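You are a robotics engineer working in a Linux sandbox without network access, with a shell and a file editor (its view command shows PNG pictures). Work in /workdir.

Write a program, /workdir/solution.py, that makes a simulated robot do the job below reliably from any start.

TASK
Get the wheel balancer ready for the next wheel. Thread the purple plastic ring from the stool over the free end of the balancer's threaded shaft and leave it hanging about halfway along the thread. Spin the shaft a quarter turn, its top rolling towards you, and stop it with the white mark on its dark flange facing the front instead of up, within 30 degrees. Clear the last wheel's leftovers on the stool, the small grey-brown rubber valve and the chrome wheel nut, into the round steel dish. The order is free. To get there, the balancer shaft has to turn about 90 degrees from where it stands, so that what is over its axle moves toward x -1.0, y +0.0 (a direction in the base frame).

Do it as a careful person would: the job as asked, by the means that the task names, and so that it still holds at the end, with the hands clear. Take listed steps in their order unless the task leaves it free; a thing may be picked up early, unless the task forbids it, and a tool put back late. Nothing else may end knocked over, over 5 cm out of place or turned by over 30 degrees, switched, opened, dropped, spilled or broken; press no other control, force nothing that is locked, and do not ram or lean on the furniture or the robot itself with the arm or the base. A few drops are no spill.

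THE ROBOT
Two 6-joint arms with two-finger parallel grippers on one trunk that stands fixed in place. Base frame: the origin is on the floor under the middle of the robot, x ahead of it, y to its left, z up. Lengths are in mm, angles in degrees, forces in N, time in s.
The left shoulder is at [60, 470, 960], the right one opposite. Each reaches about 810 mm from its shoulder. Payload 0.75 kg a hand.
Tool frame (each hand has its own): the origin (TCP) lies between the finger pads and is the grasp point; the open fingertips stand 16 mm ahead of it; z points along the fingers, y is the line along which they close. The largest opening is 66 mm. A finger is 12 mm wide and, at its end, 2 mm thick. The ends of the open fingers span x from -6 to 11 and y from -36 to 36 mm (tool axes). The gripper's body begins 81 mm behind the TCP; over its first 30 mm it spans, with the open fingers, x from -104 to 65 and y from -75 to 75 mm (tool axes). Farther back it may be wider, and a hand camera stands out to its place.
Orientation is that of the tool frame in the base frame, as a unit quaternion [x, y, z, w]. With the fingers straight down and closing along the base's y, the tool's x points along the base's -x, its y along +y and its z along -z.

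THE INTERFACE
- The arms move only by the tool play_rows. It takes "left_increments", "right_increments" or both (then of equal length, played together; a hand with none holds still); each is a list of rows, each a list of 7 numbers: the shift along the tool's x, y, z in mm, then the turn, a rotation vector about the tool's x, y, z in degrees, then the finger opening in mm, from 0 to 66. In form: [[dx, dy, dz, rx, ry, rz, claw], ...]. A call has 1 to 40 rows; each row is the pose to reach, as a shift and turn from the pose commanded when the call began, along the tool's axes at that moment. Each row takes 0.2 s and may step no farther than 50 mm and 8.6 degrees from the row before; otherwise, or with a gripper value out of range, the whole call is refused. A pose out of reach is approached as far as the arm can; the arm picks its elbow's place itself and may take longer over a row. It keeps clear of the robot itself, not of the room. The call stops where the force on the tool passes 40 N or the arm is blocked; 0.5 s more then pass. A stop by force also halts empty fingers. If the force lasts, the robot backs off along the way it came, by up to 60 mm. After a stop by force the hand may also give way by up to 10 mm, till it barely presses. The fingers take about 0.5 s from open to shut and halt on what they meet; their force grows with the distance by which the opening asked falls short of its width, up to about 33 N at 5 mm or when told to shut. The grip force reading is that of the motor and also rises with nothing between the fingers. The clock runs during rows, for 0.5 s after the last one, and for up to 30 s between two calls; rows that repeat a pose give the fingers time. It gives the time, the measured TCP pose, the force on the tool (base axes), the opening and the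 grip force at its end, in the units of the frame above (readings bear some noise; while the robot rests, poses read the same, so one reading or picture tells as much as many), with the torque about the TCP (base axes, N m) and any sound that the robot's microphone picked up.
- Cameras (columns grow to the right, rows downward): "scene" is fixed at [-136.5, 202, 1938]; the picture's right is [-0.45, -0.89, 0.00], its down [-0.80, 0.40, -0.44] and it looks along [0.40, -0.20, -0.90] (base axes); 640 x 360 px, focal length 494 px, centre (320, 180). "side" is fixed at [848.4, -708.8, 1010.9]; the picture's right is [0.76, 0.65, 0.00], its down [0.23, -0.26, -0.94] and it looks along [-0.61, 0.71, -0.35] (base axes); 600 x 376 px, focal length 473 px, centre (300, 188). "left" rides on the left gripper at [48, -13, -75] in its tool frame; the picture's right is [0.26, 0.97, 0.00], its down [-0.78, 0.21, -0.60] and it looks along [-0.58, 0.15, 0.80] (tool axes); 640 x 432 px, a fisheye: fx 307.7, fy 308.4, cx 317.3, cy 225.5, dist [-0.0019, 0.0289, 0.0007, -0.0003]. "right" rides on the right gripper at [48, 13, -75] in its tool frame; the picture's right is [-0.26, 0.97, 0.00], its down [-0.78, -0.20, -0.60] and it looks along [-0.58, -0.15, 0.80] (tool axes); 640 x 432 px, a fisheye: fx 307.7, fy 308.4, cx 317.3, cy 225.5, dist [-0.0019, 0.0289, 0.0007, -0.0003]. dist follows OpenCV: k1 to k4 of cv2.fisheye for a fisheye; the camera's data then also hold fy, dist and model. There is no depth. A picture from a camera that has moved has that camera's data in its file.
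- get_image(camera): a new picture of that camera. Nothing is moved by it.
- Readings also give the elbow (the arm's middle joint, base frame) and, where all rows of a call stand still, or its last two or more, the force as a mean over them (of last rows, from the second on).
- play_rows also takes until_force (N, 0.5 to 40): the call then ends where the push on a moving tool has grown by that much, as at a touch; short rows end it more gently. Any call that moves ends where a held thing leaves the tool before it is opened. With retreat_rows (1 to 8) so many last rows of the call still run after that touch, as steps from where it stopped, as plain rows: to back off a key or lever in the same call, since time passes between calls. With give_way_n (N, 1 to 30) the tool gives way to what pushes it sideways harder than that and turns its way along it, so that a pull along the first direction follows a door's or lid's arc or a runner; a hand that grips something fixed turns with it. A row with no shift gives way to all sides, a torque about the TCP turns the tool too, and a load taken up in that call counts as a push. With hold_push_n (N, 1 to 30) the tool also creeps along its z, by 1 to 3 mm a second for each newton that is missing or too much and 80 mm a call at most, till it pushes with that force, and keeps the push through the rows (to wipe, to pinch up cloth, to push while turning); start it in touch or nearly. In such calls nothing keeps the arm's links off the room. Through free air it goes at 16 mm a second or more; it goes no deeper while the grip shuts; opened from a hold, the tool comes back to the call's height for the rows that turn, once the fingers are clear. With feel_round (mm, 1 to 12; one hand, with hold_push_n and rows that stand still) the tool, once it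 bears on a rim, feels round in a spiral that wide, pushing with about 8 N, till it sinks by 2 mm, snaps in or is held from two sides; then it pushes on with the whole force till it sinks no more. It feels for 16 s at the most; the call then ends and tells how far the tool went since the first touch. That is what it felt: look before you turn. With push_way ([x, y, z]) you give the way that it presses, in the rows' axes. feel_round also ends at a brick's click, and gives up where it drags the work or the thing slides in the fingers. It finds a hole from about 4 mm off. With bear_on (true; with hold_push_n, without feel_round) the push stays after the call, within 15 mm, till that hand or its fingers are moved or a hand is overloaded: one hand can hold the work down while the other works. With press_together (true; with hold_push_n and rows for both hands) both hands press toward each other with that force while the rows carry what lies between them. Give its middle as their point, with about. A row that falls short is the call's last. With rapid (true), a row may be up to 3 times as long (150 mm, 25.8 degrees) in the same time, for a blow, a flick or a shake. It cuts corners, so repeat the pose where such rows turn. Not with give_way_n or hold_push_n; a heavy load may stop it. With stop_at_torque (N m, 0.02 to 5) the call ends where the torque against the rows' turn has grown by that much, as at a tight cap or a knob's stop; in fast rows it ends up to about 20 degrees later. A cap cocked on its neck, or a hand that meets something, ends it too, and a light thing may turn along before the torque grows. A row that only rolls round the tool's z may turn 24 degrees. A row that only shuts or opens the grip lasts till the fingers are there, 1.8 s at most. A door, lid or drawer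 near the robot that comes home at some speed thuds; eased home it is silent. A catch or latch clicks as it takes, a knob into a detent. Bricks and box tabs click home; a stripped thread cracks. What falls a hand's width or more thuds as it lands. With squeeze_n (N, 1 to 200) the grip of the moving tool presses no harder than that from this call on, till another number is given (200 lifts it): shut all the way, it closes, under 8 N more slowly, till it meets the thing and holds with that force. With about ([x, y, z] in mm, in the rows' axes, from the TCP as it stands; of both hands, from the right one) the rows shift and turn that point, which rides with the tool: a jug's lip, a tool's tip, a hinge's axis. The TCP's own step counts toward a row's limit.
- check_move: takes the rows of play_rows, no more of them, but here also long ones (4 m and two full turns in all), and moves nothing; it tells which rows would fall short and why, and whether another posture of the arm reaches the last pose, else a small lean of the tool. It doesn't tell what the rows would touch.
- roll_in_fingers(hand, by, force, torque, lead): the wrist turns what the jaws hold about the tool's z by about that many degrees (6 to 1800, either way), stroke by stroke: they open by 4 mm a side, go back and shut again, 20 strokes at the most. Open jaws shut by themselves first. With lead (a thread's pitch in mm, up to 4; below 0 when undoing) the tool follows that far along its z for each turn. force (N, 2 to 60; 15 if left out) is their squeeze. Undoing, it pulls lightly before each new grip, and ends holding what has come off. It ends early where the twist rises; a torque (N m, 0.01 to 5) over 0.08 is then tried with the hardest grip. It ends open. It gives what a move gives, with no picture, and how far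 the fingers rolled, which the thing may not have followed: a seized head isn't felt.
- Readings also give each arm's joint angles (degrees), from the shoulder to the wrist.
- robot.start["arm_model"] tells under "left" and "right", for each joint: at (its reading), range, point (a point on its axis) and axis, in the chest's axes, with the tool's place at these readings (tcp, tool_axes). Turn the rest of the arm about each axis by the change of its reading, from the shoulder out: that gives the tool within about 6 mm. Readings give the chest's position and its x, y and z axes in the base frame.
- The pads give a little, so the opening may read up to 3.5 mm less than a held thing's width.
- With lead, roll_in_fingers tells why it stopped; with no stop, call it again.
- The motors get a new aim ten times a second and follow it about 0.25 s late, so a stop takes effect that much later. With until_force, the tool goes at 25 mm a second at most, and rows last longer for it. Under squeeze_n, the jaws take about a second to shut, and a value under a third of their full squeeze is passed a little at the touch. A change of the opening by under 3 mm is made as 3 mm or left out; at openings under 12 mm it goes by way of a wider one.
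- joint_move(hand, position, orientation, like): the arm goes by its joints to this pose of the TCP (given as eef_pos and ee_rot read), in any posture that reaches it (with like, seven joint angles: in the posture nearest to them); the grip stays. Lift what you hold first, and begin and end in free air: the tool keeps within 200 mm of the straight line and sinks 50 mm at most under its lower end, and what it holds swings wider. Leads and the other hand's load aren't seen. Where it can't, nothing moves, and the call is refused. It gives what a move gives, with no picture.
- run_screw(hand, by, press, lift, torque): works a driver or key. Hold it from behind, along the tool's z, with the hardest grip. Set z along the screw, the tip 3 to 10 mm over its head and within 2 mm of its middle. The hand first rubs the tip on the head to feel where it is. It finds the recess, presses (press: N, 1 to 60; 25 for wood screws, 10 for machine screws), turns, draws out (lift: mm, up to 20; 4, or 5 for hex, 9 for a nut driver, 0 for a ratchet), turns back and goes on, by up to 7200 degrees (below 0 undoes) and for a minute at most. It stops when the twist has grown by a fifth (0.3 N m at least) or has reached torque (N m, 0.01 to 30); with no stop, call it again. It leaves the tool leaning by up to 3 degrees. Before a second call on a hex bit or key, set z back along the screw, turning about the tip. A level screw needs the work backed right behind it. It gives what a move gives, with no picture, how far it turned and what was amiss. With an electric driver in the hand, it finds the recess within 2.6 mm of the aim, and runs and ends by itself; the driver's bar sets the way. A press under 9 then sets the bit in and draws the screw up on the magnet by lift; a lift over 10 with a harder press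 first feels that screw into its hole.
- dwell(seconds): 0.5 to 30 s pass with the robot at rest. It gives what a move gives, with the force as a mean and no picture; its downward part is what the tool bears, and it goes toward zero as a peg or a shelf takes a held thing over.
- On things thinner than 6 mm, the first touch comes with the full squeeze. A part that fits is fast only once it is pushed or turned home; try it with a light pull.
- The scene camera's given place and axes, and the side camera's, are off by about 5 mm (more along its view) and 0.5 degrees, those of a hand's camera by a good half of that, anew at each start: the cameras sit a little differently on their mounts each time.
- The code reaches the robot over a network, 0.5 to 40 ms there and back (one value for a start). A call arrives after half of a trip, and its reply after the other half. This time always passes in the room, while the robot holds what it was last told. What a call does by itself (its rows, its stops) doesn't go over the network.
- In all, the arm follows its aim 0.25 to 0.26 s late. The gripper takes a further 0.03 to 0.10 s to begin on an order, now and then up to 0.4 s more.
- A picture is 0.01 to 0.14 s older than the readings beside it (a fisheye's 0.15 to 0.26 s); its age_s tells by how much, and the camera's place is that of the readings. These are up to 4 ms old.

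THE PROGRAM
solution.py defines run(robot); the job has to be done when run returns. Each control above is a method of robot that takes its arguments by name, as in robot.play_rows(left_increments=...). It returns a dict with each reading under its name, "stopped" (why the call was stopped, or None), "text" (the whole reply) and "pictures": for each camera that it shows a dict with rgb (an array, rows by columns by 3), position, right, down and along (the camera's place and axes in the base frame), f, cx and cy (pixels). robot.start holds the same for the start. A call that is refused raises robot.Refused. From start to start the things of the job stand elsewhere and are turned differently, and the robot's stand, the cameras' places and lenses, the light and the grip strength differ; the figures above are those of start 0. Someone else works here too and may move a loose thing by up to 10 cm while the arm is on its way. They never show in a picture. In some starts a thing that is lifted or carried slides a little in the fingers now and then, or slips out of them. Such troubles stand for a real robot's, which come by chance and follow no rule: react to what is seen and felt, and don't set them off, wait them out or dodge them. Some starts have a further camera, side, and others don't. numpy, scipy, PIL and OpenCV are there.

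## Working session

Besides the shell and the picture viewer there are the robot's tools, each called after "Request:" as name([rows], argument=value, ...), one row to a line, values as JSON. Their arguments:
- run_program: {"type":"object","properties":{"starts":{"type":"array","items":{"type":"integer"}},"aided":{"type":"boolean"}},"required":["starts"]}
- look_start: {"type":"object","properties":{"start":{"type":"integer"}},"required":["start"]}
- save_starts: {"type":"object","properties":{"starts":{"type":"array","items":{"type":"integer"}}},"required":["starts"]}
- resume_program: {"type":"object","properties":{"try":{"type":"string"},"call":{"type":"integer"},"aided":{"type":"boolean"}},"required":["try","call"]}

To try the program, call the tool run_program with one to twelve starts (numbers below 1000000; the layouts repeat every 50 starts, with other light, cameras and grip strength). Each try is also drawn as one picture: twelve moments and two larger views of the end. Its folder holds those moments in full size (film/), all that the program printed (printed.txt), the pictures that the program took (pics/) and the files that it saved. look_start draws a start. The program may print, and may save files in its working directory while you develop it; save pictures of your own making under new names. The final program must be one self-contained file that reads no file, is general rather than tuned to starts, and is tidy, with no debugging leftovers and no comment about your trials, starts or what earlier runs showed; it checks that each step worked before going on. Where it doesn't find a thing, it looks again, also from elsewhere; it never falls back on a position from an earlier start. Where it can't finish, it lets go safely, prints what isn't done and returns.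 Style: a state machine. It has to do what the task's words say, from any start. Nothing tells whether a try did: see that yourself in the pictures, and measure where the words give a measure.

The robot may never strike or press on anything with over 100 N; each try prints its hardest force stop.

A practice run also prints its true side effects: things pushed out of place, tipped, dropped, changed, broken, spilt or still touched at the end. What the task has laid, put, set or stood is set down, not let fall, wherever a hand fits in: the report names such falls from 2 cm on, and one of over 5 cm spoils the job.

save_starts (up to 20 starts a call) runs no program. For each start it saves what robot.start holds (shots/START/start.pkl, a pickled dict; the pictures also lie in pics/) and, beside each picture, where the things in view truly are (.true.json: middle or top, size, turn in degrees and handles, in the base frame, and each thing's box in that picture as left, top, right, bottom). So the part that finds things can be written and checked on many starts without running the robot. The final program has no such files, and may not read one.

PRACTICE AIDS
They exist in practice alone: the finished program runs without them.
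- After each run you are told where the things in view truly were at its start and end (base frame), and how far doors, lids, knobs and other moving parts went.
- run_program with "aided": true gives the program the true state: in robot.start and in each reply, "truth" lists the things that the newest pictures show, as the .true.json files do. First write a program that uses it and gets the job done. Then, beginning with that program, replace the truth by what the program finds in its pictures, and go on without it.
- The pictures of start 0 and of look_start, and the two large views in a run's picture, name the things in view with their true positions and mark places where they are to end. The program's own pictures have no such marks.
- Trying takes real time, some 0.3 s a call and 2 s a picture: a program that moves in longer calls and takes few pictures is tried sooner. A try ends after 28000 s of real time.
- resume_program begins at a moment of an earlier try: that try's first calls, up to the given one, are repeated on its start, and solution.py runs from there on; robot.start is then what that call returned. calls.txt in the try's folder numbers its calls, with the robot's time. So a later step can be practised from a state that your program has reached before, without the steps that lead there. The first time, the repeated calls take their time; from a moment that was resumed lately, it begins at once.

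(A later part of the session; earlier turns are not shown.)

```bash
cd /workdir; cat src/a_geometry.py src/b_arm.py
```

```text
import enum
import itertools
from dataclasses import dataclass, field

import cv2
import numpy as np
from scipy import ndimage
from scipy.optimize import least_squares
from scipy.spatial.transform import Rotation

# Lengths are in mm and angles in degrees.
AHEAD, LEFT, UP = np.eye(3)

# The things of the job.
STOOL_RADIUS, STOOL_HEIGHT = 164.0, 635.0
DISH_RADIUS, DISH_BORE, DISH_HEIGHT, DISH_FLOOR = 60.0, 47.0, 50.0, 14.0
NUT_RADIUS, NUT_HEIGHT = 11.0, 30.0
VALVE_RADIUS, VALVE_LENGTH = 9.0, 44.0
RING_BORE, RING_WALL, RING_LIP, RING_HEIGHT, RING_LIP_HEIGHT = 29.25, 34.25, 37.0, 9.0, 2.0
SHAFT_RADIUS, SHAFT_END_RADIUS, SHAFT_HEIGHT = 18.0, 17.0, 700.0
THREAD_LENGTH, THREAD_PITCH = 250.0, 8.1
FLANGE_RADIUS, FLANGE_WIDTH = 90.0, 20.0

# The robot.
FINGERTIP, WRIST_LENGTH, ARM_LENGTH = 16.0, 200.0, 600.0
CAMERA_PLACE = np.array([48.0, 13.0, -75.0])
WIDE_OPEN, FULL_SQUEEZE = 66.0, 200.0
PLATFORM_FRONT, PLATFORM_UNDERSIDE, PLATFORM_TOP = 180.0, 780.0, 838.0


# ---------------------------------------------------------------- geometry

def norm(vector):
    return float(np.linalg.norm(vector))


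def unit(vectors):
    vectors = np.asarray(vectors, float)
    return vectors / np.linalg.norm(vectors, axis=-1, keepdims=True)


def across(vector, axis):
    """The part of a vector that is square to a unit axis."""
    return vector - np.multiply.outer(vector @ axis, axis)


def turn(rotation_vector):
    return cv2.Rodrigues(np.radians(np.asarray(rotation_vector, float)))[0]


def turn_of(matrix):
    return Rotation.from_matrix(matrix).as_rotvec(degrees=True)


def frame(z, y):
    """Axes with the given z and a y as near to the given one as can be."""
    z = unit(z)
    y = unit(across(np.asarray(y, float), z))
    return np.column_stack([np.cross(y, z), y, z])


def heading(degrees):
    angle = np.radians(degrees)
    return np.stack([np.cos(angle), np.sin(angle), np.zeros_like(angle)], axis=-1)


def at_height(point, z):
    return np.array([point[0], point[1], z])


def robust_fit(residuals, spread, scales, start=None):
    """Least squares that shrugs off outliers, each unknown having a zero-mean prior."""
    spread = np.asarray(spread, float)
    x = np.zeros(len(spread)) if start is None else start
    for scale in scales:
        def weighted(x):
            r = residuals(x) / scale
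            return np.concatenate([np.sign(r) * np.sqrt(np.log1p(r * r)), x / spread])

        def slopes(x):
            base = weighted(x)
            return np.column_stack([(weighted(x + step) - base) / 0.05 for step in 0.05 * np.eye(len(x))])

        x = least_squares(weighted, x, slopes, max_nfev=15, ftol=1e-4).x
    return x


# ---------------------------------------------------------------- hand cameras

def sample(image, pixels, outside=0.0):
    """Interpolated image values at an array of (column, row) positions."""
    shape = pixels.shape[:-1]
    grid = np.asarray(pixels, np.float32).reshape(-1, shape[-1], 2)
    values = cv2.remap(image, grid, None, cv2.INTER_LINEAR, borderValue=(outside,) * 4)
    return values.reshape(shape + image.shape[2:])


def blur(image, sigma):
    return cv2.GaussianBlur(image, (0, 0), sigma)


def finger_points(opening, side):
    """Points round one finger, in the tool frame."""
    sections = np.array([(16, -4, 9, 2), (-10, -10, 14, 14), (-44, -11, 24, 20), (-50, -12, 29, 24),
                         (-80, -14, 29, 24)], float)
    z = np.array([16, 10, 4, -3, -10, -20, -31, -44, -50, -62, -80.0])
    back, front, thick = (np.interp(-z, -sections[:, 0], sections[:, k]) for k in (1, 2, 3))
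    return np.stack([np.column_stack([x, side * (opening / 2 + y), z])
                     for x in (back, front) for y in (0 * z, thick)], axis=1)


class View:
    """A fisheye picture, with the camera's pose and that of the hand that carries it."""

    def __init__(self, picture, tool, tool_axes, opening):
        self.rgb = np.asarray(picture["rgb"], np.float32)
        self.focal = np.array([picture["f"], picture["fy"]])
        self.centre = np.array([picture["cx"], picture["cy"]])
        self.distortion = np.r_[np.asarray(picture["dist"], float)[::-1], 1.0]
        self.position = np.array(picture["position"], float)
        self.axes = frame(picture["along"], picture["down"])
        self.tool, self.tool_axes, self.opening = tool, tool_axes, opening

    def project(self, points):
        local = (points - self.position) @ self.axes
        radius = np.hypot(local[..., 0], local[..., 1]) + 1e-9
        angle = np.arctan2(radius, local[..., 2])
        stretch = angle * np.polyval(self.distortion, angle * angle) / radius
        return self.centre + self.focal * local[..., :2] * stretch[..., None]

    def rays(self, pixels):
        offset = (pixels - self.centre) / self.focal
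        radius = np.linalg.norm(offset, axis=-1, keepdims=True) + 1e-12
        angle = radius
        for _ in range(8):
            angle = radius / np.polyval(self.distortion, angle * angle)
        return np.concatenate([np.sin(angle) * offset / radius, np.cos(angle)], axis=-1) @ self.axes.T

    def on_plane(self, pixels, z):
        rays = self.rays(pixels)
        return self.position + rays * (z - self.position[2]) / rays[..., 2:]

    def from_tool(self, points):
        return self.tool + points @ self.tool_axes.T

    def to_tool(self, points):
        return (points - self.tool) @ self.tool_axes

    def clear(self, margin=6):
        """1 where the picture shows the room, 0 on the fingers and beyond the lens's rim."""
        mask = np.zeros(self.rgb.shape[:2], np.uint8)
        cv2.circle(mask, tuple(int(v) for v in self.centre), int(1.08 * self.focal[0]), 1, -1)
        for side in (-1, 1):
            pixels = self.project(self.from_tool(finger_points(self.opening, side)))
            for upper, lower in zip(pixels, pixels[1:]):
                cv2.fillConvexPoly(mask, cv2.convexHull(np.vstack([upper, lower]).astype(np.int32)), 0)
        return cv2.erode(mask, np.ones((2 * margin + 1,) * 2, np.uint8)).astype(np.float32)


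class Mount:
    """Where a hand camera really sits, learnt from the outline of the fingertips in its pictures."""

    TIP = np.array([(-1, 0, 17), (1, 1.5, 17), (7, 0, 17), (9, 1.5, 17),
                    (-10.5, 2.6, -9.5), (-6.5, 14, -9.5), (13.6, 2.6, -9.5), (13.8, 14, -9.5)])

    def __init__(self):
        self.shifts = np.mgrid[-6.3:6.4:0.7, -6.3:6.4:0.7, -8:8.1:1].reshape(3, -1).T
        self.evidence = -0.0005 * np.sum(self.shifts ** 2, axis=1)

    @property
    def shift(self):
        return self.shifts[np.argmax(self.evidence)]

    @property
    def known(self):
        return self.evidence.max() > 1.5

    def learn(self, view):
        light = np.log(blur(view.rgb.max(axis=-1), 1.0) + 20)
        fits = []
        for side in (-1, 1):
            corners = view.from_tool((self.TIP + [0, view.opening / 2, 0]) * [1, side, 1])
            pixels = view.project(corners)
            hull = cv2.convexHull(pixels.astype(np.float32), returnPoints=False)[:, 0]
            points, normals = [], []
            for a, b in zip(hull, np.roll(hull, -1)):
                edge = pixels[b] - pixels[a]
                for share in np.arange(2, norm(edge) - 2, 4) / norm(edge) if min(a, b) < 4 else []:
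                    points.append(corners[a] + share * (corners[b] - corners[a]))
                    normals.append(unit([edge[1], -edge[0]]))
            pixels = view.project(np.array(points) - (self.shifts @ view.tool_axes.T)[:, None])
            steps = sample(light, pixels + 1.5 * np.array(normals)) - sample(light, pixels - 1.5 * np.array(normals))
            fits.append(np.mean(steps / (np.abs(steps) + 0.3), axis=1))
        if min(fit.max() for fit in fits) > 0.35:
            self.evidence += np.mean(fits, axis=0)


# ---------------------------------------------------------------- arms

class Setback(Exception):
    """A step did not work out."""


class OutOfReach(Setback):
    """A move was not begun."""


@dataclass
class Load:
    """What a hand holds."""
    outline: np.ndarray  # Points round it, in the tool frame.
    rest_axes: np.ndarray  # Tool axes with which it can be set down.


class Link:
    """The robot together with its latest readings."""

    def __init__(self, robot):
        self.robot, self.readings = robot, robot.start

    def call(self, control, **arguments):
        try:
            self.readings = getattr(self.robot, control)(**arguments)
        except self.robot.Refused as refusal:
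            raise OutOfReach(f"{control} was refused: {refusal}") from refusal
        return self.readings


class Arm:
    """One arm. Its aim leads the wanted path by what the joints' friction holds back."""

    ROWS_PER_CALL = 20
    BLOCKED = 13.0  # A shortfall that friction does not explain.

    def __init__(self, link, side):
        self.link, self.side = link, side
        start = link.robot.start
        model = start["arm_model"][side]
        chest, chest_axes = np.array(start["chest position"]), np.array(start["chest axes"])
        self.used = np.flatnonzero(np.any(model["axis"], axis=1))
        self.model_joints = np.array(model["at"])[self.used]
        self.model_axes = unit(np.array(model["axis"])[self.used] @ chest_axes)
        self.model_points = chest + np.array(model["point"])[self.used] @ chest_axes
        self.model_tool = chest + np.array(model["tcp"]) @ chest_axes
        _, tool_y, tool_z = np.array(model["tool_axes"]) @ chest_axes
        self.model_tool_axes = frame(tool_z, tool_y)
        self.lower, self.upper = np.array(model["range"])[self.used].T
        self.shoulder = self.model_points[1]
        self.lead = {+1: np.array([0.2, 0.1, 0.5, 0.0, 0.25, 0.0]),
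                     -1: np.array([-0.2, -1.5, -0.4, 0.0, -0.35, 0.0])}
        self.aim = self.position, self.axes
        self.claw = WIDE_OPEN
        self.load = None
        self.mount = Mount()

    def reading(self, name):
        return np.array(self.link.readings[f"{self.side}_{name}"], float)

    @property
    def position(self):
        return self.reading("eef_pos")

    @property
    def axes(self):
        return Rotation.from_quat(self.reading("ee_rot")).as_matrix()

    @property
    def opening(self):
        return float(self.reading("width"))

    @property
    def joints(self):
        return self.inverse(self.position, self.axes, self.reading("joint angles")[self.used])[0]

    def forward(self, joints):
        """The tool's pose, and its change per degree of each joint."""
        rotation, shift, axes, points = np.eye(3), np.zeros(3), [], []
        for axis, point, angle in zip(self.model_axes, self.model_points, joints - self.model_joints):
            axes.append(rotation @ axis)
            points.append(rotation @ point + shift)
            rotation = rotation @ turn(axis * angle)
            shift = points[-1] - rotation @ point
        position = rotation @ self.model_tool + shift
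        jacobian = np.hstack([np.radians(np.cross(axes, position - np.array(points))), axes]).T
        return position, rotation @ self.model_tool_axes, jacobian

    def inverse(self, position, axes, joints):
        """The joint angles for a pose, found from the given ones, and how far they miss it."""
        weights = np.array([1, 1, 1, 3, 3, 3.0])
        for _ in range(25):
            p, a, jacobian = self.forward(joints)
            error = weights * np.r_[position - p, turn_of(axes @ a.T)]
            if norm(error) < 0.1:
                break
            jacobian = weights[:, None] * jacobian
            step = np.linalg.solve(jacobian.T @ jacobian + 0.05 * np.eye(6), jacobian.T @ error)
            joints = np.clip(joints + step * min(1.0, 25 / np.abs(step).max()), self.lower, self.upper)
        return joints, norm(error)

    def outward(self, point):
        """The level direction from the shoulder to a point."""
        return unit(across(point - self.shoulder, UP))

    def postures(self, position, axes):
        """The joint angles that reach a pose with range to spare; first those with the wrist bent forward."""
        wrist = position - WRIST_LENGTH * axes[:, 2]
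        if norm(wrist - self.shoulder) > ARM_LENGTH:
            return []
        bearing = np.cross(self.outward(self.model_tool), self.outward(wrist)) @ self.model_axes[0]
        for bend in (50, -40):
            joints = np.array([self.model_joints[0] + np.degrees(np.arcsin(bearing)), 40, 90, 0, bend, 0.0])
            _, reached, jacobian = self.forward(joints)
            roll = np.degrees(np.arctan2(axes[:, 1] @ -reached[:, 0], axes[:, 1] @ reached[:, 1]))
            joints[5] = np.clip(roll * np.sign(jacobian[3:, 5] @ reached[:, 2]), -170, 170)
            joints, miss = self.inverse(position, axes, joints)
            if miss < 1:
                twin = (joints * [1, 1, 1, 1, -1, 1] + [180, 180, 180, 0, 180, 0]) % 360 - 180
                lower, upper = self.lower + [5, 4, 42, 50, 5, 15], self.upper - [5, 4, 15, 50, 5, 15]
                return sorted((j for j in (joints, twin) if np.all((j > lower) & (j < upper))), key=lambda j: -j[4])
        return []

    def reaches(self, positions, axes):
        """Whether the hand can work at all these places, its wrist well bent."""
        return all(any(joints[4] > 10 for joints in self.postures(p, axes)) for p in positions)

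    def posture(self, position, axes):
        for joints in self.postures(position, axes):
            return joints
        raise OutOfReach(f"the {self.side} arm cannot reach {position.round()}")

    def follow(self, poses, hold=2, learn=True):
        """Lead the tool through poses that lie close together."""
        joints = turning_point = self.joints
        lead = self.inverse(*self.aim, joints)[0] - joints
        way, aims = np.zeros(6), []
        for position, axes in poses:
            joints, miss = self.inverse(position, axes, joints)
            if miss > 8:
                raise OutOfReach(f"the {self.side} arm cannot reach {position.round()}")
            moving = np.abs(joints - turning_point) > 0.12
            way = np.where(moving, np.sign(joints - turning_point), way)
            turning_point = np.where(moving, joints, turning_point)
            lead = np.select([way > 0, way < 0], [self.lead[+1], self.lead[-1]], lead)
            aims.append(self.forward(np.clip(joints + lead, self.lower, self.upper))[:2])
        self.play(aims + aims[-1:] * hold)
        if learn and norm(position - self.position) < self.BLOCKED:
            reached = self.joints
            shortfall = np.clip(joints - reached, -1.0, 1.0) * [1, 1, 1, 0, 1, 0]
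            for sign in (+1, -1):
                self.lead[sign] += np.where(way == sign, 0.6 * shortfall, 0)
                self.lead[sign] = sign * np.clip(sign * self.lead[sign], -1.0, 3.0)

    def play(self, aims, **options):
        """Send aims as rows, splitting any step that is longer than a row may be."""
        steps, (position, axes) = [], self.aim
        for p, a in aims:
            twist = turn_of(axes.T @ a)
            parts = int(max(norm(p - position) / 45, norm(twist) / 8)) + 1
            steps += [(position + (p - position) * k / parts, axes @ turn(twist * k / parts))
                      for k in range(1, parts + 1)]
            position, axes = p, a
        for start in range(0, len(steps), self.ROWS_PER_CALL):
            batch, (position, axes) = steps[start:start + self.ROWS_PER_CALL], self.aim
            rows = [[*((p - position) @ axes).tolist(), *turn_of(axes.T @ a).tolist(), self.claw] for p, a in batch]
            reply = self.link.call("play_rows", **{f"{self.side}_increments": rows}, **options)
            self.arrive(reply, batch[-1])

    def arrive(self, reply, aim):
        reason = reply["stopped"]
        self.aim = (self.position, self.axes) if reason else aim
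        if reason and "left the tool" in reason:
            self.load = None
        if reason:
            raise Setback(reason)

    def move(self, position, axes=None, pace=20.0, **options):
        """Go straight to a pose, at most `pace` mm a row."""
        start, start_axes = self.position, self.axes
        twist = np.zeros(3) if axes is None else turn_of(start_axes.T @ axes)
        shares = self.eased(max(norm(position - start) / pace, norm(twist) / 5))
        self.follow([(start + s * (position - start), start_axes @ turn(s * twist)) for s in shares], **options)

    def route(self, position, axes):
        """Poses along a straight line, the hand turning the way that its joints allow."""
        start, end = self.joints, self.posture(position, axes)
        shares = self.eased(max(norm(position - self.position) / 15, np.abs(end - start).max() / 6))
        return [(self.position + s * (position - self.position), self.forward(start + s * (end - start))[1])
                for s in shares]

    def swing(self, position, axes):
        """Go to a pose by the joints, through free air."""
        like = np.zeros(7)
        like[self.used] = self.posture(position, axes)
        reply = self.link.call("joint_move", hand=self.side, position=position.tolist(),
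                               orientation=Rotation.from_matrix(axes).as_quat().tolist(), like=like.tolist())
        self.arrive(reply, (position, axes))

    def settle(self, position, axes, tolerance=1.5, **options):
        """Go to a pose and take out what the readings show to be left."""
        for _ in range(4):
            self.move(position, axes, **options)
            if norm(position - self.position) > self.BLOCKED:
                raise Setback(f"the {self.side} hand is blocked")
            if norm(position - self.position) < tolerance:
                return

    @staticmethod
    def eased(rows):
        """Shares of a move for each row, with a gentle start and end."""
        steps = np.ones(int(rows) + 1)
        if rows > 1.5:
            steps = np.r_[0.4, steps, 0.4]
        return np.cumsum(steps) / steps.sum()

    def grip(self, opening, squeeze=FULL_SQUEEZE):
        self.claw = float(opening)
        self.play([self.aim] * (4 if squeeze == FULL_SQUEEZE else 9), squeeze_n=squeeze)

    def look(self):
        picture = self.link.robot.get_image(camera=self.side)["pictures"][self.side]
        view = View(picture, self.position, self.axes, self.opening)
        if self.claw > 20 and not self.mount.known:
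            self.mount.learn(view)
        view.position += view.tool_axes @ self.mount.shift
        return view

    def views(self, poses):
        """A picture from each of the poses that the arm can swing to."""
        for pose in poses:
            try:
                self.swing(*pose)
            except OutOfReach:
                continue
            self.link.call("dwell", seconds=0.5)
            yield self.look()

    def viewpoint(self, eye, target, y, slant):
        """The pose that has the camera at `eye` see `target` `slant` degrees off the fingers' line."""
        mirror = 1 if self.side == "right" else -1
        axes = frame(target - eye, y) @ frame([-np.tan(np.radians(slant)), -0.13 * mirror, 1], LEFT).T
        return eye - axes @ (CAMERA_PLACE * [1, mirror, 1]), axes
```

```bash
cd /workdir; cat src/d_ring.py src/e_shaft.py src/f_plan.py
```

```text
# ---------------------------------------------------------------- seeing the ring

@dataclass
class Ring:
    centre: np.ndarray
    normal: np.ndarray  # Points away from the face that has the lip.
    quality: float

    def outline(self):
        axes = frame(self.normal, np.eye(3)[np.argmin(np.abs(self.normal))])
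        rim = self.centre + RING_LIP * heading(np.arange(0, 360, 30.0)) @ axes.T
        return np.vstack([rim + side * RING_HEIGHT / 2 * self.normal for side in (-1, 1)])


def purple_region(view):
    """Where the picture is purple, and the border of that region to a part of a pixel."""
    red, green, blue = np.moveaxis(blur(view.rgb, 0.9), -1, 0)
    level = np.minimum(1.6 * (red - green), blue - green) / (red + green + blue + 20) - 0.1
    labels, count = ndimage.label(level > 0)
    sizes = np.bincount(labels[level > 0.04], minlength=count + 1)
    region = np.isin(labels, np.flatnonzero(sizes >= max(25, 0.05 * sizes.max())))
    rows, columns = np.nonzero(region & ~ndimage.binary_erosion(region, border_value=1))
    slope = np.stack(np.gradient(level)[::-1], axis=-1)[rows, columns]
    shift = slope * (level[rows, columns] / (np.sum(slope * slope, axis=1) + 1e-9))[:, None]
    return region, np.column_stack([columns, rows]) - np.clip(shift, -1, 1)


def thinned(items, count):
    return items[np.linspace(0, len(items) - 1, min(count, len(items))).astype(int)]


def ring_gaps(rays, centre, normal):
    """By how much rays from the origin miss the ring; below zero where they hit it."""
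    def to_box(radius, height, outer, top):
        a = np.maximum(RING_BORE - radius, radius - outer)
        b = np.maximum(-height, height - top)
        return np.hypot(np.maximum(a, 0), np.maximum(b, 0)) + np.minimum(np.maximum(a, b), 0)

    def gaps(depths):
        offsets = rays[:, None] * depths[..., None] - centre
        height = offsets @ normal
        radius = np.sqrt(np.abs(np.einsum("ijk,ijk->ij", offsets, offsets) - height * height))
        height += RING_HEIGHT / 2
        return np.minimum(to_box(radius, height, RING_WALL, RING_HEIGHT),
                          to_box(radius, height, RING_LIP, RING_LIP_HEIGHT))

    depths = (rays @ centre)[:, None] + np.arange(-38, 39, 2.0)
    nearest = np.take_along_axis(depths, gaps(depths).argmin(axis=1)[:, None], axis=1)
    return gaps(nearest + np.linspace(-2, 2, 21)).min(axis=1)


def find_ring(view, normal, slant, expected=None):
    """The ring's pose, given its normal to within about `slant` degrees; or None."""
    region, border = purple_region(view)
    clear = view.clear(5)
    border = thinned(border[sample(clear, border[None])[0] > 0.99], 260) if len(border) else border
    if len(border) < 40:
        return None
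    body = thinned(np.argwhere(region)[:, ::-1].astype(float), 150)
    to_region = ndimage.distance_transform_edt(~region).astype(np.float32) * clear
    rays, focal = view.rays(border), view.focal[0]
    basis = frame(normal, np.eye(3)[np.argmin(np.abs(normal))])
    circle = (RING_BORE + RING_WALL) / 2 * heading(np.arange(0, 360, 3.0))

    def fitted(seed):
        def pose(x):
            return seed + x[:3], basis @ turn([x[3], x[4], 0])

        def rough_misses(x):
            centre, axes = pose(x)
            pixels = view.project(centre + circle @ axes.T)
            to_circle = np.linalg.norm(body[:, None] - pixels, axis=-1).min(axis=1)
            thickness = 3.0 * focal / norm(centre - view.position)
            return np.r_[np.maximum(to_circle - thickness, 0), sample(to_region, pixels[None, ::2])[0]]

        def fine_misses(x):
            centre, axes = pose(x)
            offset = centre - view.position
            return ring_gaps(rays, offset, axes[:, 2]) * focal / norm(offset) - x[5]

        x = robust_fit(rough_misses, [100, 100, 100, slant / 3, slant / 3], (20, 5))
        x = robust_fit(fine_misses, [100, 100, 100, slant / 3, slant / 3, 0.4], (2.5, 0.8), np.r_[x, 0])
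        centre, axes = pose(x)
        pixels = view.project(centre + circle @ axes.T)[None]
        covered = np.mean((sample(to_region, pixels) < 2)[sample(clear, pixels) > 0.5].tolist() or [0])
        return Ring(centre, axes[:, 2], np.mean(np.abs(fine_misses(x)) < 1.2) * np.sqrt(covered))

    likeness = rays @ rays.T
    ends = rays[list(peak(-likeness))]
    seeds = [view.position + unit(ends.sum(axis=0)) * 2 * RING_LIP / norm(ends[0] - ends[1])]
    ring = max(map(fitted, seeds + ([] if expected is None else [expected])), key=lambda r: r.quality)
    return ring if ring.quality > 0.45 else None


# ---------------------------------------------------------------- seeing the shaft

@dataclass
class Shaft:
    middle: np.ndarray  # Of the thread.
    axis: np.ndarray  # From the free end toward the flange.
    score: float

    def at(self, along):
        return self.middle + along * self.axis


def ridges(view, points):
    """The thread's ripple along the rows of a 1 mm grid: its phase, and how pure it is."""
    pixels = view.project(points)
    seen = sample(view.clear(8), pixels) > 0.99
    light = np.log(sample(view.rgb.mean(axis=-1), pixels) + 40)
    light = ndimage.gaussian_filter1d(light, THREAD_PITCH / 8, axis=1)
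    detail = (light - ndimage.gaussian_filter1d(light, THREAD_PITCH / 3, axis=1)) * seen
    wave = detail * np.exp(-2j * np.pi * np.arange(points.shape[1]) / THREAD_PITCH)
    wave = ndimage.gaussian_filter(wave, (1.2, THREAD_PITCH))
    purity = np.abs(wave) / (np.sqrt(ndimage.gaussian_filter(detail ** 2, (1.2, THREAD_PITCH))) + 0.005)
    return wave / (np.abs(wave) + 1e-9), (purity - 0.3) * seen


def best_band(purity, width, slopes):
    """The score, grid place and slope of the thread-sized band with the purest ripple."""
    half = int(THREAD_LENGTH / 2)
    side, along = np.mgrid[-width // 2 - 22:width // 2 + 23, -half:half + 1]
    bands = []
    for slope in slopes:
        stencil = np.clip(width / 2 + 0.5 - np.abs(side - along * np.tan(np.radians(slope))), 0, 1)
        scores = correlate(purity, (stencil / stencil.sum()).astype(np.float32))
        bands.append((float(scores.max()), peak(scores), np.tan(np.radians(slope))))
    return max(bands)


def spot_shaft(view):
    """Roughly where the middle of the thread lies, or None."""
    plan = Plan(view, np.array([440.0, 160.0, SHAFT_HEIGHT + 12]), 280, 1.0)
    score, place, _ = best_band(ridges(view, plan.points)[1], 40, np.arange(-8, 9, 2))
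    return plan.points[place] + 14 * unit(plan.points[place] - view.position) if score > 0.06 else None


def find_shaft(view, guess):
    """The thread's pose near a guess: sideways from its outline, in depth from its pitch. Or None."""
    shaft = Shaft(guess, LEFT, 0.0)
    side, along = np.mgrid[-55:56, -190:191]
    bulge = np.sqrt(np.maximum((SHAFT_RADIUS - 1) ** 2 - side ** 2, 0))
    lag = int(3 * THREAD_PITCH)
    for slopes in (np.arange(-8, 9, 2), np.arange(-2, 2.1, 0.5), np.arange(-1, 1.1, 0.25), [0.0]):
        offset = view.position - shaft.middle
        distance, toward = norm(across(offset, shaft.axis)), unit(across(offset, shaft.axis))
        sideways = np.cross(toward, shaft.axis)
        points = shaft.at(along[..., None]) + side[..., None] * sideways + bulge[..., None] * toward
        phase, purity = ridges(view, points)
        score, place, slope = best_band(purity, 2 * int(SHAFT_RADIUS), slopes)
        if score < 0.03:
            return None
        inside = (np.abs(side - side[place] - slope * (along - along[place])) < 14)
        phase = phase * np.maximum(purity, 0) * inside * (np.abs(along - along[place]) < THREAD_LENGTH / 2)
        drifts = np.sum(phase[:, lag:] * np.conj(phase[:, :-lag]), axis=0)
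        from_foot = along[0, lag:] - lag / 2 - offset @ shaft.axis
        excess = np.angle(drifts) * THREAD_PITCH / (2 * np.pi * lag) * (distance - SHAFT_RADIUS)
        weights = np.abs(drifts) / np.abs(drifts).max()
        depth, dip = robust_fit(lambda x: weights * (excess - x[0] - 2 * np.radians(x[1]) * from_foot),
                                [10, 0.7], (distance / 25,))
        middle = shaft.at(along[place]) + side[place] * sideways
        scale = 1 + (depth + np.radians(dip) * (along[place] - offset @ shaft.axis)) / distance
        shaft = Shaft(view.position + scale * (middle - view.position),
                      unit(shaft.axis + slope * sideways - np.radians(dip) * toward), score)
    return shaft if shaft.score > 0.08 else None


def find_shaft_end(view, guess):
    """The centre of the shaft's evenly grey end face, seen from near its axis; or None."""
    plan = Plan(view, guess, 80, 0.7, UP)
    light, discs = brightness(plan), []
    for radius in SHAFT_END_RADIUS * np.arange(0.8, 1.21, 0.05):
        face = disc((radius - 1.5) / plan.step)
        grey = mean_over(plan, light, face)
        unevenness = np.sqrt(np.abs(mean_over(plan, light * light, face) - grey * grey))
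        steps = [grey - mean_over(plan, light, arc) for arc in sectors(plan, radius + 0.5, radius + 2.5, 12)]
        scores = np.mean(np.clip(np.nan_to_num(steps), 0, 0.4), axis=0) - 2 * unevenness
        discs.append((best_of(plan, scores, lambda p: np.linalg.norm(p - guess, axis=-1) < 55), radius))
    face, radius = max(discs, key=lambda pair: pair[0].score)
    centre, radius, support = trace_disc(view, face.centre, radius, (6, 4), UP)
    if face.score < 0.05 or support < 0.4:
        return None
    return view.position + (centre - view.position) * SHAFT_END_RADIUS / radius


def round_shaft(degrees):
    """The direction that many degrees from straight up toward the robot."""
    angle = np.radians(np.asarray(degrees, float))[..., None]
    return np.cos(angle) * UP - np.sin(angle) * AHEAD


def find_mark(view, shaft):
    """The white mark's angle from straight up toward the robot, or None."""
    flange = shaft.at(THREAD_LENGTH / 2 + FLANGE_WIDTH / 2)
    angles = np.arange(-90, 200, np.degrees(1 / FLANGE_RADIUS))
    outward = unit(across(round_shaft(angles), shaft.axis))[:, None]
    points = flange + (FLANGE_RADIUS + 2) * outward + np.arange(-35, 36.0)[:, None] * shaft.axis
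    pixels = view.project(points)
    light = np.log(sample(view.rgb.min(axis=-1), pixels) + 20)
    rows, columns = np.mgrid[-22:23, -10:11]
    margins = [(np.abs(rows) < 4) & (sign * columns > 7) for sign in (-1, 1)]
    onward = [(np.abs(columns) < 5) & (sign * rows > 6) for sign in (-1, 1)]
    around = [correlate(light, (region / region.sum()).astype(np.float32)) for region in margins + onward]
    contrast = cv2.blur(light, (7, 5)) - np.max([*around[:2], np.minimum(*around[2:])], axis=0)
    facing = np.sum(unit(view.position - points) * outward, axis=-1) > 0.1
    contrast *= facing * sample(view.clear(3), pixels)
    contrast[:, :19] = contrast[:, -19:] = 0
    return float(angles[peak(contrast)[0]]) if contrast.max() > 0.45 else None


def find_hanging_ring(view, shaft):
    """How far from the thread's middle the ring hangs on it, or None."""
    region, _ = purple_region(view)
    rays = view.rays(np.argwhere(region)[:, ::-1].astype(float))
    offset, square = shaft.middle - view.position, across(rays, shaft.axis)
    nearest = rays * (square @ offset / np.sum(square * square, axis=1))[:, None] - offset
    along, aside = nearest @ shaft.axis, nearest @ unit(np.cross(offset, shaft.axis))
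    on_thread = (np.abs(along) < THREAD_LENGTH / 2 + 10) & (np.abs(aside) < 2 * RING_LIP)
    if min(np.sum(on_thread & (sign * aside > SHAFT_RADIUS - 4)) for sign in (-1, 1)) < 15:
        return None
    return float(np.median(along[on_thread & (np.abs(aside) > SHAFT_RADIUS)]))


# ---------------------------------------------------------------- planning

DOWN = frame(-UP, LEFT)  # Fingers straight down, the camera on the robot's side.
PAD = np.array([2.0, 0.0, 0.0])  # The middle of the pads, in the tool frame.
RING_IN_PINCH = np.array([2.0, 29.0, 13.0])  # The ring's centre when it is held by its wall.
RING_IN_GRIP = np.array([2.0, 0.0, 39.0])  # The ring's centre when it is held by its faces.


@dataclass(frozen=True)
class Kind:
    """A loose thing's bulk, as upright cylinders along its axis, and how it is gripped."""
    name: str
    radius: float
    height: float
    spread: tuple
    opening: float
    tip_height: float  # Of the fingertips over the seat.
    least_width: float = 0.0

    def feet(self, sighting):
        return sighting.centre + np.multiply.outer(self.spread, 0 * UP if sighting.axis is None else sighting.axis)

    def outline(self, sighting):
        rims = self.feet(sighting)[:, None] + self.radius * heading(np.arange(0, 360, 45.0))
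        return np.vstack([*rims, *(rims + self.height * UP)])


RING = Kind("ring", RING_LIP, RING_HEIGHT, (0,), 26.0, 2.5)
NUT = Kind("wheel nut", NUT_RADIUS, NUT_HEIGHT, (-5, 5), 44.0, 4.0, 12.0)
VALVE = Kind("valve", VALVE_RADIUS, 2 * VALVE_RADIUS, (-13, 0, 13), 34.0, 3.0, 3.0)


def hand_points(opening):
    """Points on the fingers, and points on the gripper's body and the wrist, in the tool frame."""
    fingers = np.vstack([finger_points(opening, side).reshape(-1, 3) for side in (-1, 1)])
    body = list(itertools.product(np.linspace(-104, 65, 6), np.linspace(-75, 75, 6), (-81, -111)))
    wrist = [45 * heading(np.arange(0, 360, 60.0)) + [0, 0, z] for z in (-160, -200, -240)]
    return fingers, np.vstack([body, *wrist])


def corner_gaps(first, second):
    """The distance to a solid corner, from the distances to the planes of its two faces."""
    return np.hypot(np.maximum(first, 0), np.maximum(second, 0)) + np.minimum(np.maximum(first, second), 0)


def cylinder_gaps(points, foot, radius, height, bore=-np.inf):
    offsets = points - foot
    distance = np.hypot(offsets[..., 0], offsets[..., 1])
    return corner_gaps(np.maximum(bore - distance, distance - radius), offsets[..., 2] - height)


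def leaning(yaws, leans):
    """Tool axes for fingers that close along one of the yaws, upright or leaning to any side."""
    tilts = [np.eye(3)] + [turn(lean * heading(way)) for lean in leans for way in np.arange(0, 360, 45.0)]
    return np.array([frame(-UP, heading(yaw)) @ tilt for yaw in yaws for tilt in tilts])


def angle_between(axes, other):
    cosine = (np.einsum("...ij,ij->...", axes, other) - 1) / 2
    return np.degrees(np.arccos(np.clip(cosine, -1, 1)))


def placed(points, positions, axes):
    """Points of the tool frame in the base frame, for each of some poses."""
    return positions[:, None] + points @ axes.transpose(0, 2, 1)


@dataclass
class Room:
    """Where things were last seen."""
    shaft: Shaft = None
    stool: np.ndarray = None  # The centre of the seat's top.
    dish: np.ndarray = None
    on_seat: dict = field(default_factory=dict)
    in_dish: dict = field(default_factory=dict)

    def shift(self, offset, dish_only=False):
        """Move the dish with its contents, or the stool with all that is on it."""
        self.dish = self.dish + offset
        for sighting in [*self.in_dish.values(), *([] if dish_only else self.on_seat.values())]:
            sighting.centre = sighting.centre + offset
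        if not dish_only:
            self.stool = self.stool + offset

    def on_bare_seat(self, points):
        from_stool, from_dish = (np.linalg.norm((points - p)[..., :2], axis=-1) for p in (self.stool, self.dish))
        return (from_stool < STOOL_RADIUS + 10) & (from_dish > DISH_RADIUS)

    def dish_spots(self):
        radii = (14, 20, 26) if self.in_dish else (17,)
        return np.vstack([self.dish + DISH_FLOOR * UP + radius * heading(np.arange(0, 360, 30.0)) for radius in radii])

    def seat_spots(self):
        spots = np.vstack([self.stool + radius * heading(np.arange(0, 360, 30.0)) for radius in (40, 90)])
        return spots[self.on_bare_seat(spots)]

    def gaps(self, points, but=None):
        """How far points are from the robot's platform, the shaft and what stands on the seat."""
        x, y, z = np.moveaxis(points, -1, 0)
        gaps = [corner_gaps(x - PLATFORM_FRONT - 10, np.maximum(PLATFORM_UNDERSIDE - z, z - PLATFORM_TOP) - 10),
                cylinder_gaps(points, self.dish, DISH_RADIUS + 1, DISH_HEIGHT, DISH_BORE)]
        if self.shaft is not None:
            end = self.shaft.at(-THREAD_LENGTH / 2)
            gaps.append(corner_gaps(np.hypot(x - end[0], z - end[2]) - SHAFT_RADIUS, end[1] - y) - 15)
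        for kind, sighting in [*self.on_seat.items(), *self.in_dish.items()]:
            if kind is not but:
                gaps += [cylinder_gaps(points, foot, kind.radius, kind.height) for foot in kind.feet(sighting)]
        return np.min(gaps, axis=0)

    def hand_gaps(self, positions, axes, opening, but=None):
        """The room that the hand has in each of some poses; its body counts as a little larger."""
        fingers, body = (placed(points, positions, axes) for points in hand_points(opening))
        body_gaps = np.minimum(self.gaps(body), body[..., 2] - self.stool[2]) - 8
        return np.minimum(self.gaps(fingers, but).min(axis=1), body_gaps.min(axis=1))


def best_pose(arm, positions, axes, merits, lifts):
    """The pose with most merit that the arm reaches, along with the given offsets from it."""
    for k in np.argsort(-merits):
        if np.isfinite(merits[k]) and arm.reaches(positions[k] + lifts[k], axes[k]):
            return positions[k], axes[k]
    raise Setback(f"the {arm.side} hand finds no pose with room for it")


def plan_grasp(room, arm, kind, present=None, inertia=0.0):
    """A pose for gripping a thing on the seat; turning from the present axes costs `inertia` a degree."""
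    sighting = room.on_seat[kind]
    if sighting.axis is None:
        yaws = np.arange(0, 360, 15.0)
    else:
        yaws = np.degrees(np.arctan2(sighting.axis[1], sighting.axis[0])) + np.array([-90, 90, -78, 78, -102, 102])
    axes = leaning(yaws, (7, 14, 21, 28))
    if present is not None:
        axes = np.concatenate([axes, [present]])
    y, z = axes[:, :, 1], axes[:, :, 2]
    positions = sighting.centre + min(kind.height / 2, 12) * UP - axes @ PAD
    if kind is RING:
        positions -= (RING_BORE + RING_WALL) / 2 * unit(across(y, UP))
    lowest = placed(hand_points(kind.opening)[0], positions, axes)[..., 2].min(axis=1)
    positions += z * ((sighting.centre[2] + kind.tip_height - lowest) / z[:, 2])[:, None]
    gaps = np.min([room.hand_gaps(positions - back * z, axes, kind.opening, kind) for back in (0, 35, 80)], axis=0)
    merits = np.where(gaps > -3, 2 * np.minimum(gaps, 6) + np.minimum(gaps, 16), -np.inf)
    merits -= 0.25 * np.degrees(np.arccos(np.minimum(-z[:, 2], 1))) + 25 * np.abs(y[:, 2])
    if sighting.axis is not None:
        merits -= 60 * (y @ sighting.axis) ** 2
    if present is None:
        merits -= 0.01 * angle_between(axes, frame(-UP, np.cross(UP, arm.outward(sighting.centre))))
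    else:
        merits -= inertia * np.minimum(angle_between(axes, present), 60)
    return best_pose(arm, positions, axes, merits, np.stack([0 * z, -80 * z, 0 * z + 75 * UP], axis=1))


def carrying_axes(arm, place, axes):
    """The given axes turned about the vertical, as they are or leaning along the arm."""
    tilts = [turn(lean * np.cross(arm.outward(place), UP)) for lean in (0, -10, 10, 20, 30)]
    return [tilt @ turn(yaw * UP) @ axes for tilt in tilts for yaw in np.arange(0, 360, 20.0)]


def plan_set_down(room, arm, spots, options, opening):
    """The pose, with one of some axes, that has the hand's load just over the freest of some spots."""
    upright = options[0][2]
    axes, spots = (np.array(column) for column in zip(*itertools.product(options, spots)))
    outline = arm.load.outline
    positions = spots - axes @ outline.mean(axis=0)
    hanging = placed(np.vstack([outline, hand_points(opening)[0]]), positions, axes)
    positions[:, 2] += spots[:, 2] + 2 - hanging[..., 2].min(axis=1)
    gaps = np.min([room.hand_gaps(positions + lift * UP, axes, opening) for lift in (0, 55)]
                  + [room.gaps(placed(outline, positions, axes)).min(axis=1)], axis=0)
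    tilt = np.degrees(np.arccos(np.clip(axes[:, 2] @ upright, -1, 1)))
    merits = np.where(gaps > -6, 2 * np.minimum(gaps, 4) + np.minimum(gaps, 12), -np.inf)
    merits -= 0.3 * tilt + 0.04 * angle_between(axes, arm.axes)
    merits -= (0.1 if len(options) == 1 else 0.02) * np.linalg.norm(positions - arm.position, axis=1)
    return best_pose(arm, positions, axes, merits, np.tile([0 * UP, 75 * UP], (len(axes), 1, 1)))


def plan_hand_over(room, left, right, ring):
    """Poses over the seat for the right hand, which offers the ring it holds, and for the left, which takes it."""
    held = frame(-ring.normal, LEFT)
    for height, aside, ahead, slope in itertools.product((135, 165, 200), (70, 100, 130), (0, 35, 70), (40, 30, 50)):
        centre = room.stool + [ahead, aside, height]
        giving, taking = turn(slope * AHEAD) @ DOWN @ held.T, turn((slope - 90) * AHEAD) @ DOWN
        poses = (centre - giving @ ring.centre, giving), (centre - taking @ RING_IN_GRIP, taking)
        if all(room.hand_gaps(np.array([p, p - 80 * a[:, 2]]), np.array([a, a]), 50).min() > 20
               and arm.reaches([p + 20 * a[:, 2], p - 80 * a[:, 2]], a) for arm, (p, a) in zip((right, left), poses)):
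            return poses
    raise Setback("the hands find no place to meet")


def plan_threading(arm, end):
    """Axes that have the ring as square to the shaft as the arm can reach, from before its end to its middle."""
    way = end + [(5, -38, 0), (0, -40, 100), (0, THREAD_LENGTH / 4, 0), (0, THREAD_LENGTH / 2, 0)]
    for askew, slope in itertools.product((0, 4, 8, 12, 16, 20), (35, 42, 28)):
        axes = turn(-slope * LEFT) @ turn(-askew * AHEAD) @ DOWN
        positions = way - axes @ RING_IN_GRIP
        clear = (positions - WRIST_LENGTH * axes[:, 2])[:, 0].min() > PLATFORM_FRONT + 35
        if clear and arm.reaches(positions, axes):
            return axes
    raise Setback("the shaft's end is out of reach")
```

```bash
cd /workdir; cat dev/t_dish2.py dev/rec.py dev/x_drop.py dev/ed.py dev/ds.py summ.py; ls runs
```

```text
import sys; sys.path.insert(0,'/workdir/dev')
from ds import *
from multiprocessing import Pool
cv2.setNumThreads(1)
S=source()
E=everything(sys.argv[1],sys.argv[2],'right')
ST={e['run']:e['truth']['workshop stool'] for e in E if 'workshop stool' in e['truth']}
E=[e for e in E if 'steel parts dish' in e['truth'] and e['run'] in ST and 'mount' in e]
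best=S.best_of; last=[0]
def b(*a,**k):
    r=best(*a,**k); last[0]=r; return r
S.best_of=b
def one(e):
    v=view(S,e); v.position+=v.tool_axes@e['mount']
    c=S.at_height(e['truth']['steel parts dish']['centre'],635); last[0]=None
    d=S.find_dish(v,S.at_height(ST[e['run']]['centre'],635))
    return dict(run=e['run'],f=os.path.basename(e['file'])[:3],e=e,d=d,s=last[0],err=None if last[0] is None else S.norm((last[0].centre-c)[:2]))
with Pool(2) as p: R=p.map(one,E)
print(len(R),'guard',sum(r['s'] is None for r in R))
for name,Q in (('right',[r for r in R if r['s'] and r['err']<float(sys.argv[3])]),('wrong',[r for r in R if r['s'] and r['err']>=float(sys.argv[3])])):
    if Q: print(name,len(Q),'score',100*np.percentile([r['s'].score for r in Q],[0,5,20,50,80,95,100]),'err',np.percentile([r['err'] for r in Q],[50,80,95,100]))
ims=[]
for r in sorted(R,key=lambda r:(r['s'].score if r['s'] else -1)*(1 if r['s'] is None or r['err']<float(sys.argv[3]) else -1))[:18]:
    e=r['e']; v=view(S,e); v.position+=v.tool_axes@e['mount']; im=bgr(e)
    if r['s']:
        dots(im,v.project(r['s'].centre+60*S.heading(np.arange(0,360,4.))),r=1); cv2.putText(im,f"{r['s'].score:.2f} err {r['err']:.0f}",(200,390),0,1,(0,255,255),2)
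    ims.append(im)
mont(ims,'/workdir/m2.png',6,(320,216))


# ---- development recorder
import pickle as _pickle, sys as _sys, time as _time
np.set_printoptions(precision=1, suppress=True, linewidth=170)
_NAMES={'ring':'purple hub ring','wheel nut':'chrome wheel nut','valve':'perished snap-in valve'}
def _say(*a):
    open('log.txt','a').write(' '.join(str(x) for x in a)+'\n')
def _where():
    f=_sys._getframe(1); o=''
    while f:
        if f.f_code.co_name in [s.value for s in State] and isinstance(f.f_locals.get('self'),Job):
            g=f.f_locals['self'].goal; return f"{f.f_code.co_name} {getattr(g,'name',g)} {f.f_locals.get('stand_off',f.f_locals.get('gap',''))}"
        f=f.f_back
    return o
class Rec:
    def __init__(s, robot):
        s._r = robot; s.start = robot.start; s.Refused = robot.Refused; s.log = []; s.last = robot.start; s.truth = {}; s.n=0
        s.note(robot.start)
    def note(s, r):
        for t in r.get('truth') or []: s.truth[t['name']] = t
    def get_image(s, camera):
        r = s._r.get_image(camera=camera); s.note(r); s.n+=1
        s.log.append(dict(tag=_where(), cam=camera, truth=dict(s.truth), seen=[t['name'] for t in r.get('truth') or []], mount=_job.right.mount.shift if camera=='right' else _job.left.mount.shift,
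                          r={k: v for k, v in s.last.items() if k not in ('pictures', 'truth', 'text', 'arm_model')}))
        _pickle.dump(s.log, open('meta.pkl', 'wb'))
        _say(s.n,'LOOK',camera,_where(),{k[-4:]:(t['centre'],t.get('tilt')) for k,t in s.truth.items() if k in _NAMES.values() and k in s.log[-1]['seen'] and _NAMES.get(getattr(_job.goal,'name',0))==k})
        return r
    def __getattr__(s, n):
        def f(**k):
            s.n+=1; s.last = getattr(s._r, n)(**k); s.note(s.last)
            if s.last['stopped']: _say(s.n,'STOP', s.last['t'], s.last['stopped'])
            t=[l for l in s.last['text'].split('\n') if 'sound' in l or 'hear' in l]
            if t: _say(s.n,t)
            return s.last
        return f
_play=Arm.play; _moves=[]
def _logged(s,aims,*a,**k):
    j0=s.joints; _play(s,aims,*a,**k)
    _moves.append(dict(side=s.side,j0=j0,aims=[s.inverse(*a,s.joints)[0] for a in aims[-1:]],j=s.joints,claw=s.claw,F=s.reading('wrist_force')))
    _pickle.dump(_moves,open('moves.pkl','wb'))
Arm.play=_logged
_follow=Arm.follow
def _f(s,poses,*a,**k):
    _follow(s,poses,*a,**k); _say(s.link.robot.n,' ',s.side[0],'at',s.position,'err',s.position-poses[-1][0],'F',s.reading('wrist_force').round(),'w',s.opening,'j',s.joints.round())
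Arm.follow=_f
_grip=Arm.grip
def _g(s,o,*a,**k):
    _grip(s,o,*a,**k); _say(s.link.robot.n,' ',s.side[0],'grip',o,'->',s.opening,s.reading('finger_force'),'F',s.reading('wrist_force').round())
Arm.grip=_g
def _wrap(n):
    f=globals()[n]
    def g(*a,**k):
        t=_time.process_time(); r=f(*a,**k); x=''
        if n=='find_ring' and r: x=f'tool {a[0].to_tool(r.centre)} n {r.normal@a[0].tool_axes*57}'
        if n.startswith('plan_') and isinstance(r,tuple) and isinstance(r[0],np.ndarray): _say('     ',n,r[0],'y',r[1][:,1]*57,'z',r[1][:,2]*57,f'{_time.process_time()-t:.1f}s'); return r
        _say('     ',n,str(r).replace('array','').replace('np.float64','').replace('\n','')[:230],x,f'{_time.process_time()-t:.1f}s'); return r
    globals()[n]=g
for _n in list(globals()):
    if _n.startswith(('find_','plan_')): _wrap(_n)
def run(robot):
    global _job
    _job=Job(Rec(robot))
    if 'PREPARE' in globals(): PREPARE(_job)
    _job.run(); _say('mounts',_job.left.mount.shift,_job.right.mount.shift)
def PREPARE(job):
    job.met|={MARK,RING}; job.rounds[RING]=99
    dropped=set(); down=job.set_down
    def set_down():
        if job.goal in dropped: return down()
        dropped.add(job.goal); a=job.right
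        a.move(a.position-15*UP, a.axes@turn([0,20,0]) if job.goal is NUT else a.axes); a.grip(50); a.load=None
        raise Setback('dropped on purpose')
    job.set_down=set_down
    if job.link.robot.start['left_eef_pos'][0]%2<1: GOALS[VALVE]=GOALS.pop(VALVE)
def sub(f,a,b):
    f='/workdir/src/'+[x for x in __import__('os').listdir('/workdir/src') if x.startswith(f)][0]
    s=open(f).read(); assert s.count(a)>=1,(f,a); open(f,'w').write(s.replace(a,b))
def between(f,a,b,new):
    f='/workdir/src/'+[x for x in __import__('os').listdir('/workdir/src') if x.startswith(f)][0]
    s=open(f).read(); i=s.index(a); j=s.index(b,i) if b else len(s); open(f,'w').write(s[:i]+new+s[j:])
import sys,glob,json,pickle,os,cv2,numpy as np
sys.path.insert(0,'/workdir/dev')
from mont import mont
np.set_printoptions(precision=1, suppress=True, linewidth=190)
def source(*parts):
    import types
    m=types.ModuleType('sol'); sys.modules['sol']=m
    files=sorted(glob.glob('/workdir/src/*.py'))
    if parts: files=[f for f in files if os.path.basename(f)[0] in parts]
    for f in files: exec(compile(open(f).read(),f,'exec'),m.__dict__)
    return m
def entries(run):
    M=pickle.load(open(run+'/meta.pkl','rb'))
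    F=[f for f in sorted(glob.glob(run+'/pics/*.png'),key=lambda f:int(os.path.basename(f).split('_')[0])) if not os.path.basename(f).startswith('000_')]
    for e,f in zip(M,F): e['file']=f; e['run']=os.path.basename(run)
    return M[:len(F)]
def everything(pattern,tag=None,cam=None):
    out=[]
    for p in pattern.split(','):
      for r in sorted(glob.glob('/workdir/runs/'+p),key=lambda r:(r.split('/')[-1][:3],int(r.split('start')[-1].split('_')[0]))):
        if os.path.exists(r+'/meta.pkl'):
            out+=[e for e in entries(r) if (tag is None or any(t in e['tag'] for t in tag.split('|'))) and (cam is None or e['cam']==cam)]
    return out
def picture(e):
    d=json.load(open(e['file'][:-4]+'.json')); d['rgb']=cv2.imread(e['file'])[...,::-1].copy(); return d
def view(S,e):
    from scipy.spatial.transform import Rotation
    r=e['r']; c=e['cam']
    return S.View(picture(e),np.array(r[c+'_eef_pos'],float),Rotation.from_quat(r[c+'_ee_rot']).as_matrix(),float(r[c+'_width']))
def bgr(e,label=True):
    im=cv2.imread(e['file'])
    if label: cv2.putText(im,f"{e['run']} {os.path.basename(e['file'])[:3]} {e['tag']}",(40,425),0,.55,(0,255,255),1)
    return im
def dots(im,px,col=(0,255,0),r=0):
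    for u,v in np.asarray(px).reshape(-1,2):
        if np.isfinite(u+v) and abs(u)<1e4 and abs(v)<1e4: cv2.circle(im,(int(round(u)),int(round(v))),r,col,-1)
if __name__=='__main__':
    E=everything(sys.argv[1],sys.argv[2] if len(sys.argv)>2 and sys.argv[2] else None)
    if len(sys.argv)>5: E=eval('E['+sys.argv[5]+']')
    cols=int(sys.argv[3]) if len(sys.argv)>3 else 3; sc=float(sys.argv[4]) if len(sys.argv)>4 else 1
    mont([bgr(e) for e in E],'/workdir/m.png',cols,(int(640*sc),int(432*sc))); print(len(E))
import pickle,json,glob,numpy as np
for i in range(50):
    try: s=pickle.load(open(f'shots/{i}/start.pkl','rb'))
    except: continue
    th={}
    for f in glob.glob(f'shots/{i}/pics/*.true.json'):
        for t in json.load(open(f))['things']: th[t['name']]=t
    p=np.array(th['balancer shaft']['pivot'])
    st=p[:2]+[-20,-560]
    r=lambda n:(np.array(th[n]['centre'][:2])-st).astype(int).tolist()
    print(i,len(s['pictures']),p.astype(int),'ring',r('purple hub ring'),'dish',r('steel parts dish'),'nut',r('chrome wheel nut'),'valve',r('perished snap-in valve'),'cam',s['pictures']['scene']['position'].astype(int),int(s['pictures']['scene']['f']), th['balancer shaft']['now'], [n for n in th if n[:3] not in ('bal','pur','per','top','chr','ste','wor')])
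004_start0
005_start1
006_start0
007_start0
008_start0
008_start1
009_start10
009_start11
009_start12
009_start13
009_start2
009_start3
009_start4
009_start5
009_start6
009_start7
009_start8
009_start9
010_start0
010_start1
010_start2
011_start0
011_start10
011_start2
011_start3
011_start4
011_start5
011_start6
011_start7
011_start8
011_start9
012_start2
012_start4
013_start2
013_start4
013_start5
013_start6
014_start0
014_start1
014_start10
014_start11
014_start3
014_start7
014_start8
014_start9
015_start12
015_start13
015_start14
015_start15
015_start16
015_start17
016_start12
016_start13
016_start17
016_start18
016_start19
016_start20
017_start57
017_start62
017_start63
017_start64
017_start65
017_start66
017_start71
017_start72
017_start73
017_start74
018_start57
018_start66
018_start74
018_start75
018_start76
018_start77
018_start78
018_start79
```

```bash
cd /workdir; time python3 dev/t_dish2.py '01[4-8]_*' 'pick|set_down|survey' 30
```

```text
738 guard 1
right 545 score [ 28.7  36.5  54.2  73.9  98.  110.3 124.2] err [ 9.1 17.1 25.2 29.9]
wrong 192 score [ 15.1  21.1  24.8  30.   38.2  72.4 114.6] err [158.1 185.3 202.  220.4]
real	0m50.430s
user	1m32.220s
sys	0m6.610s
```

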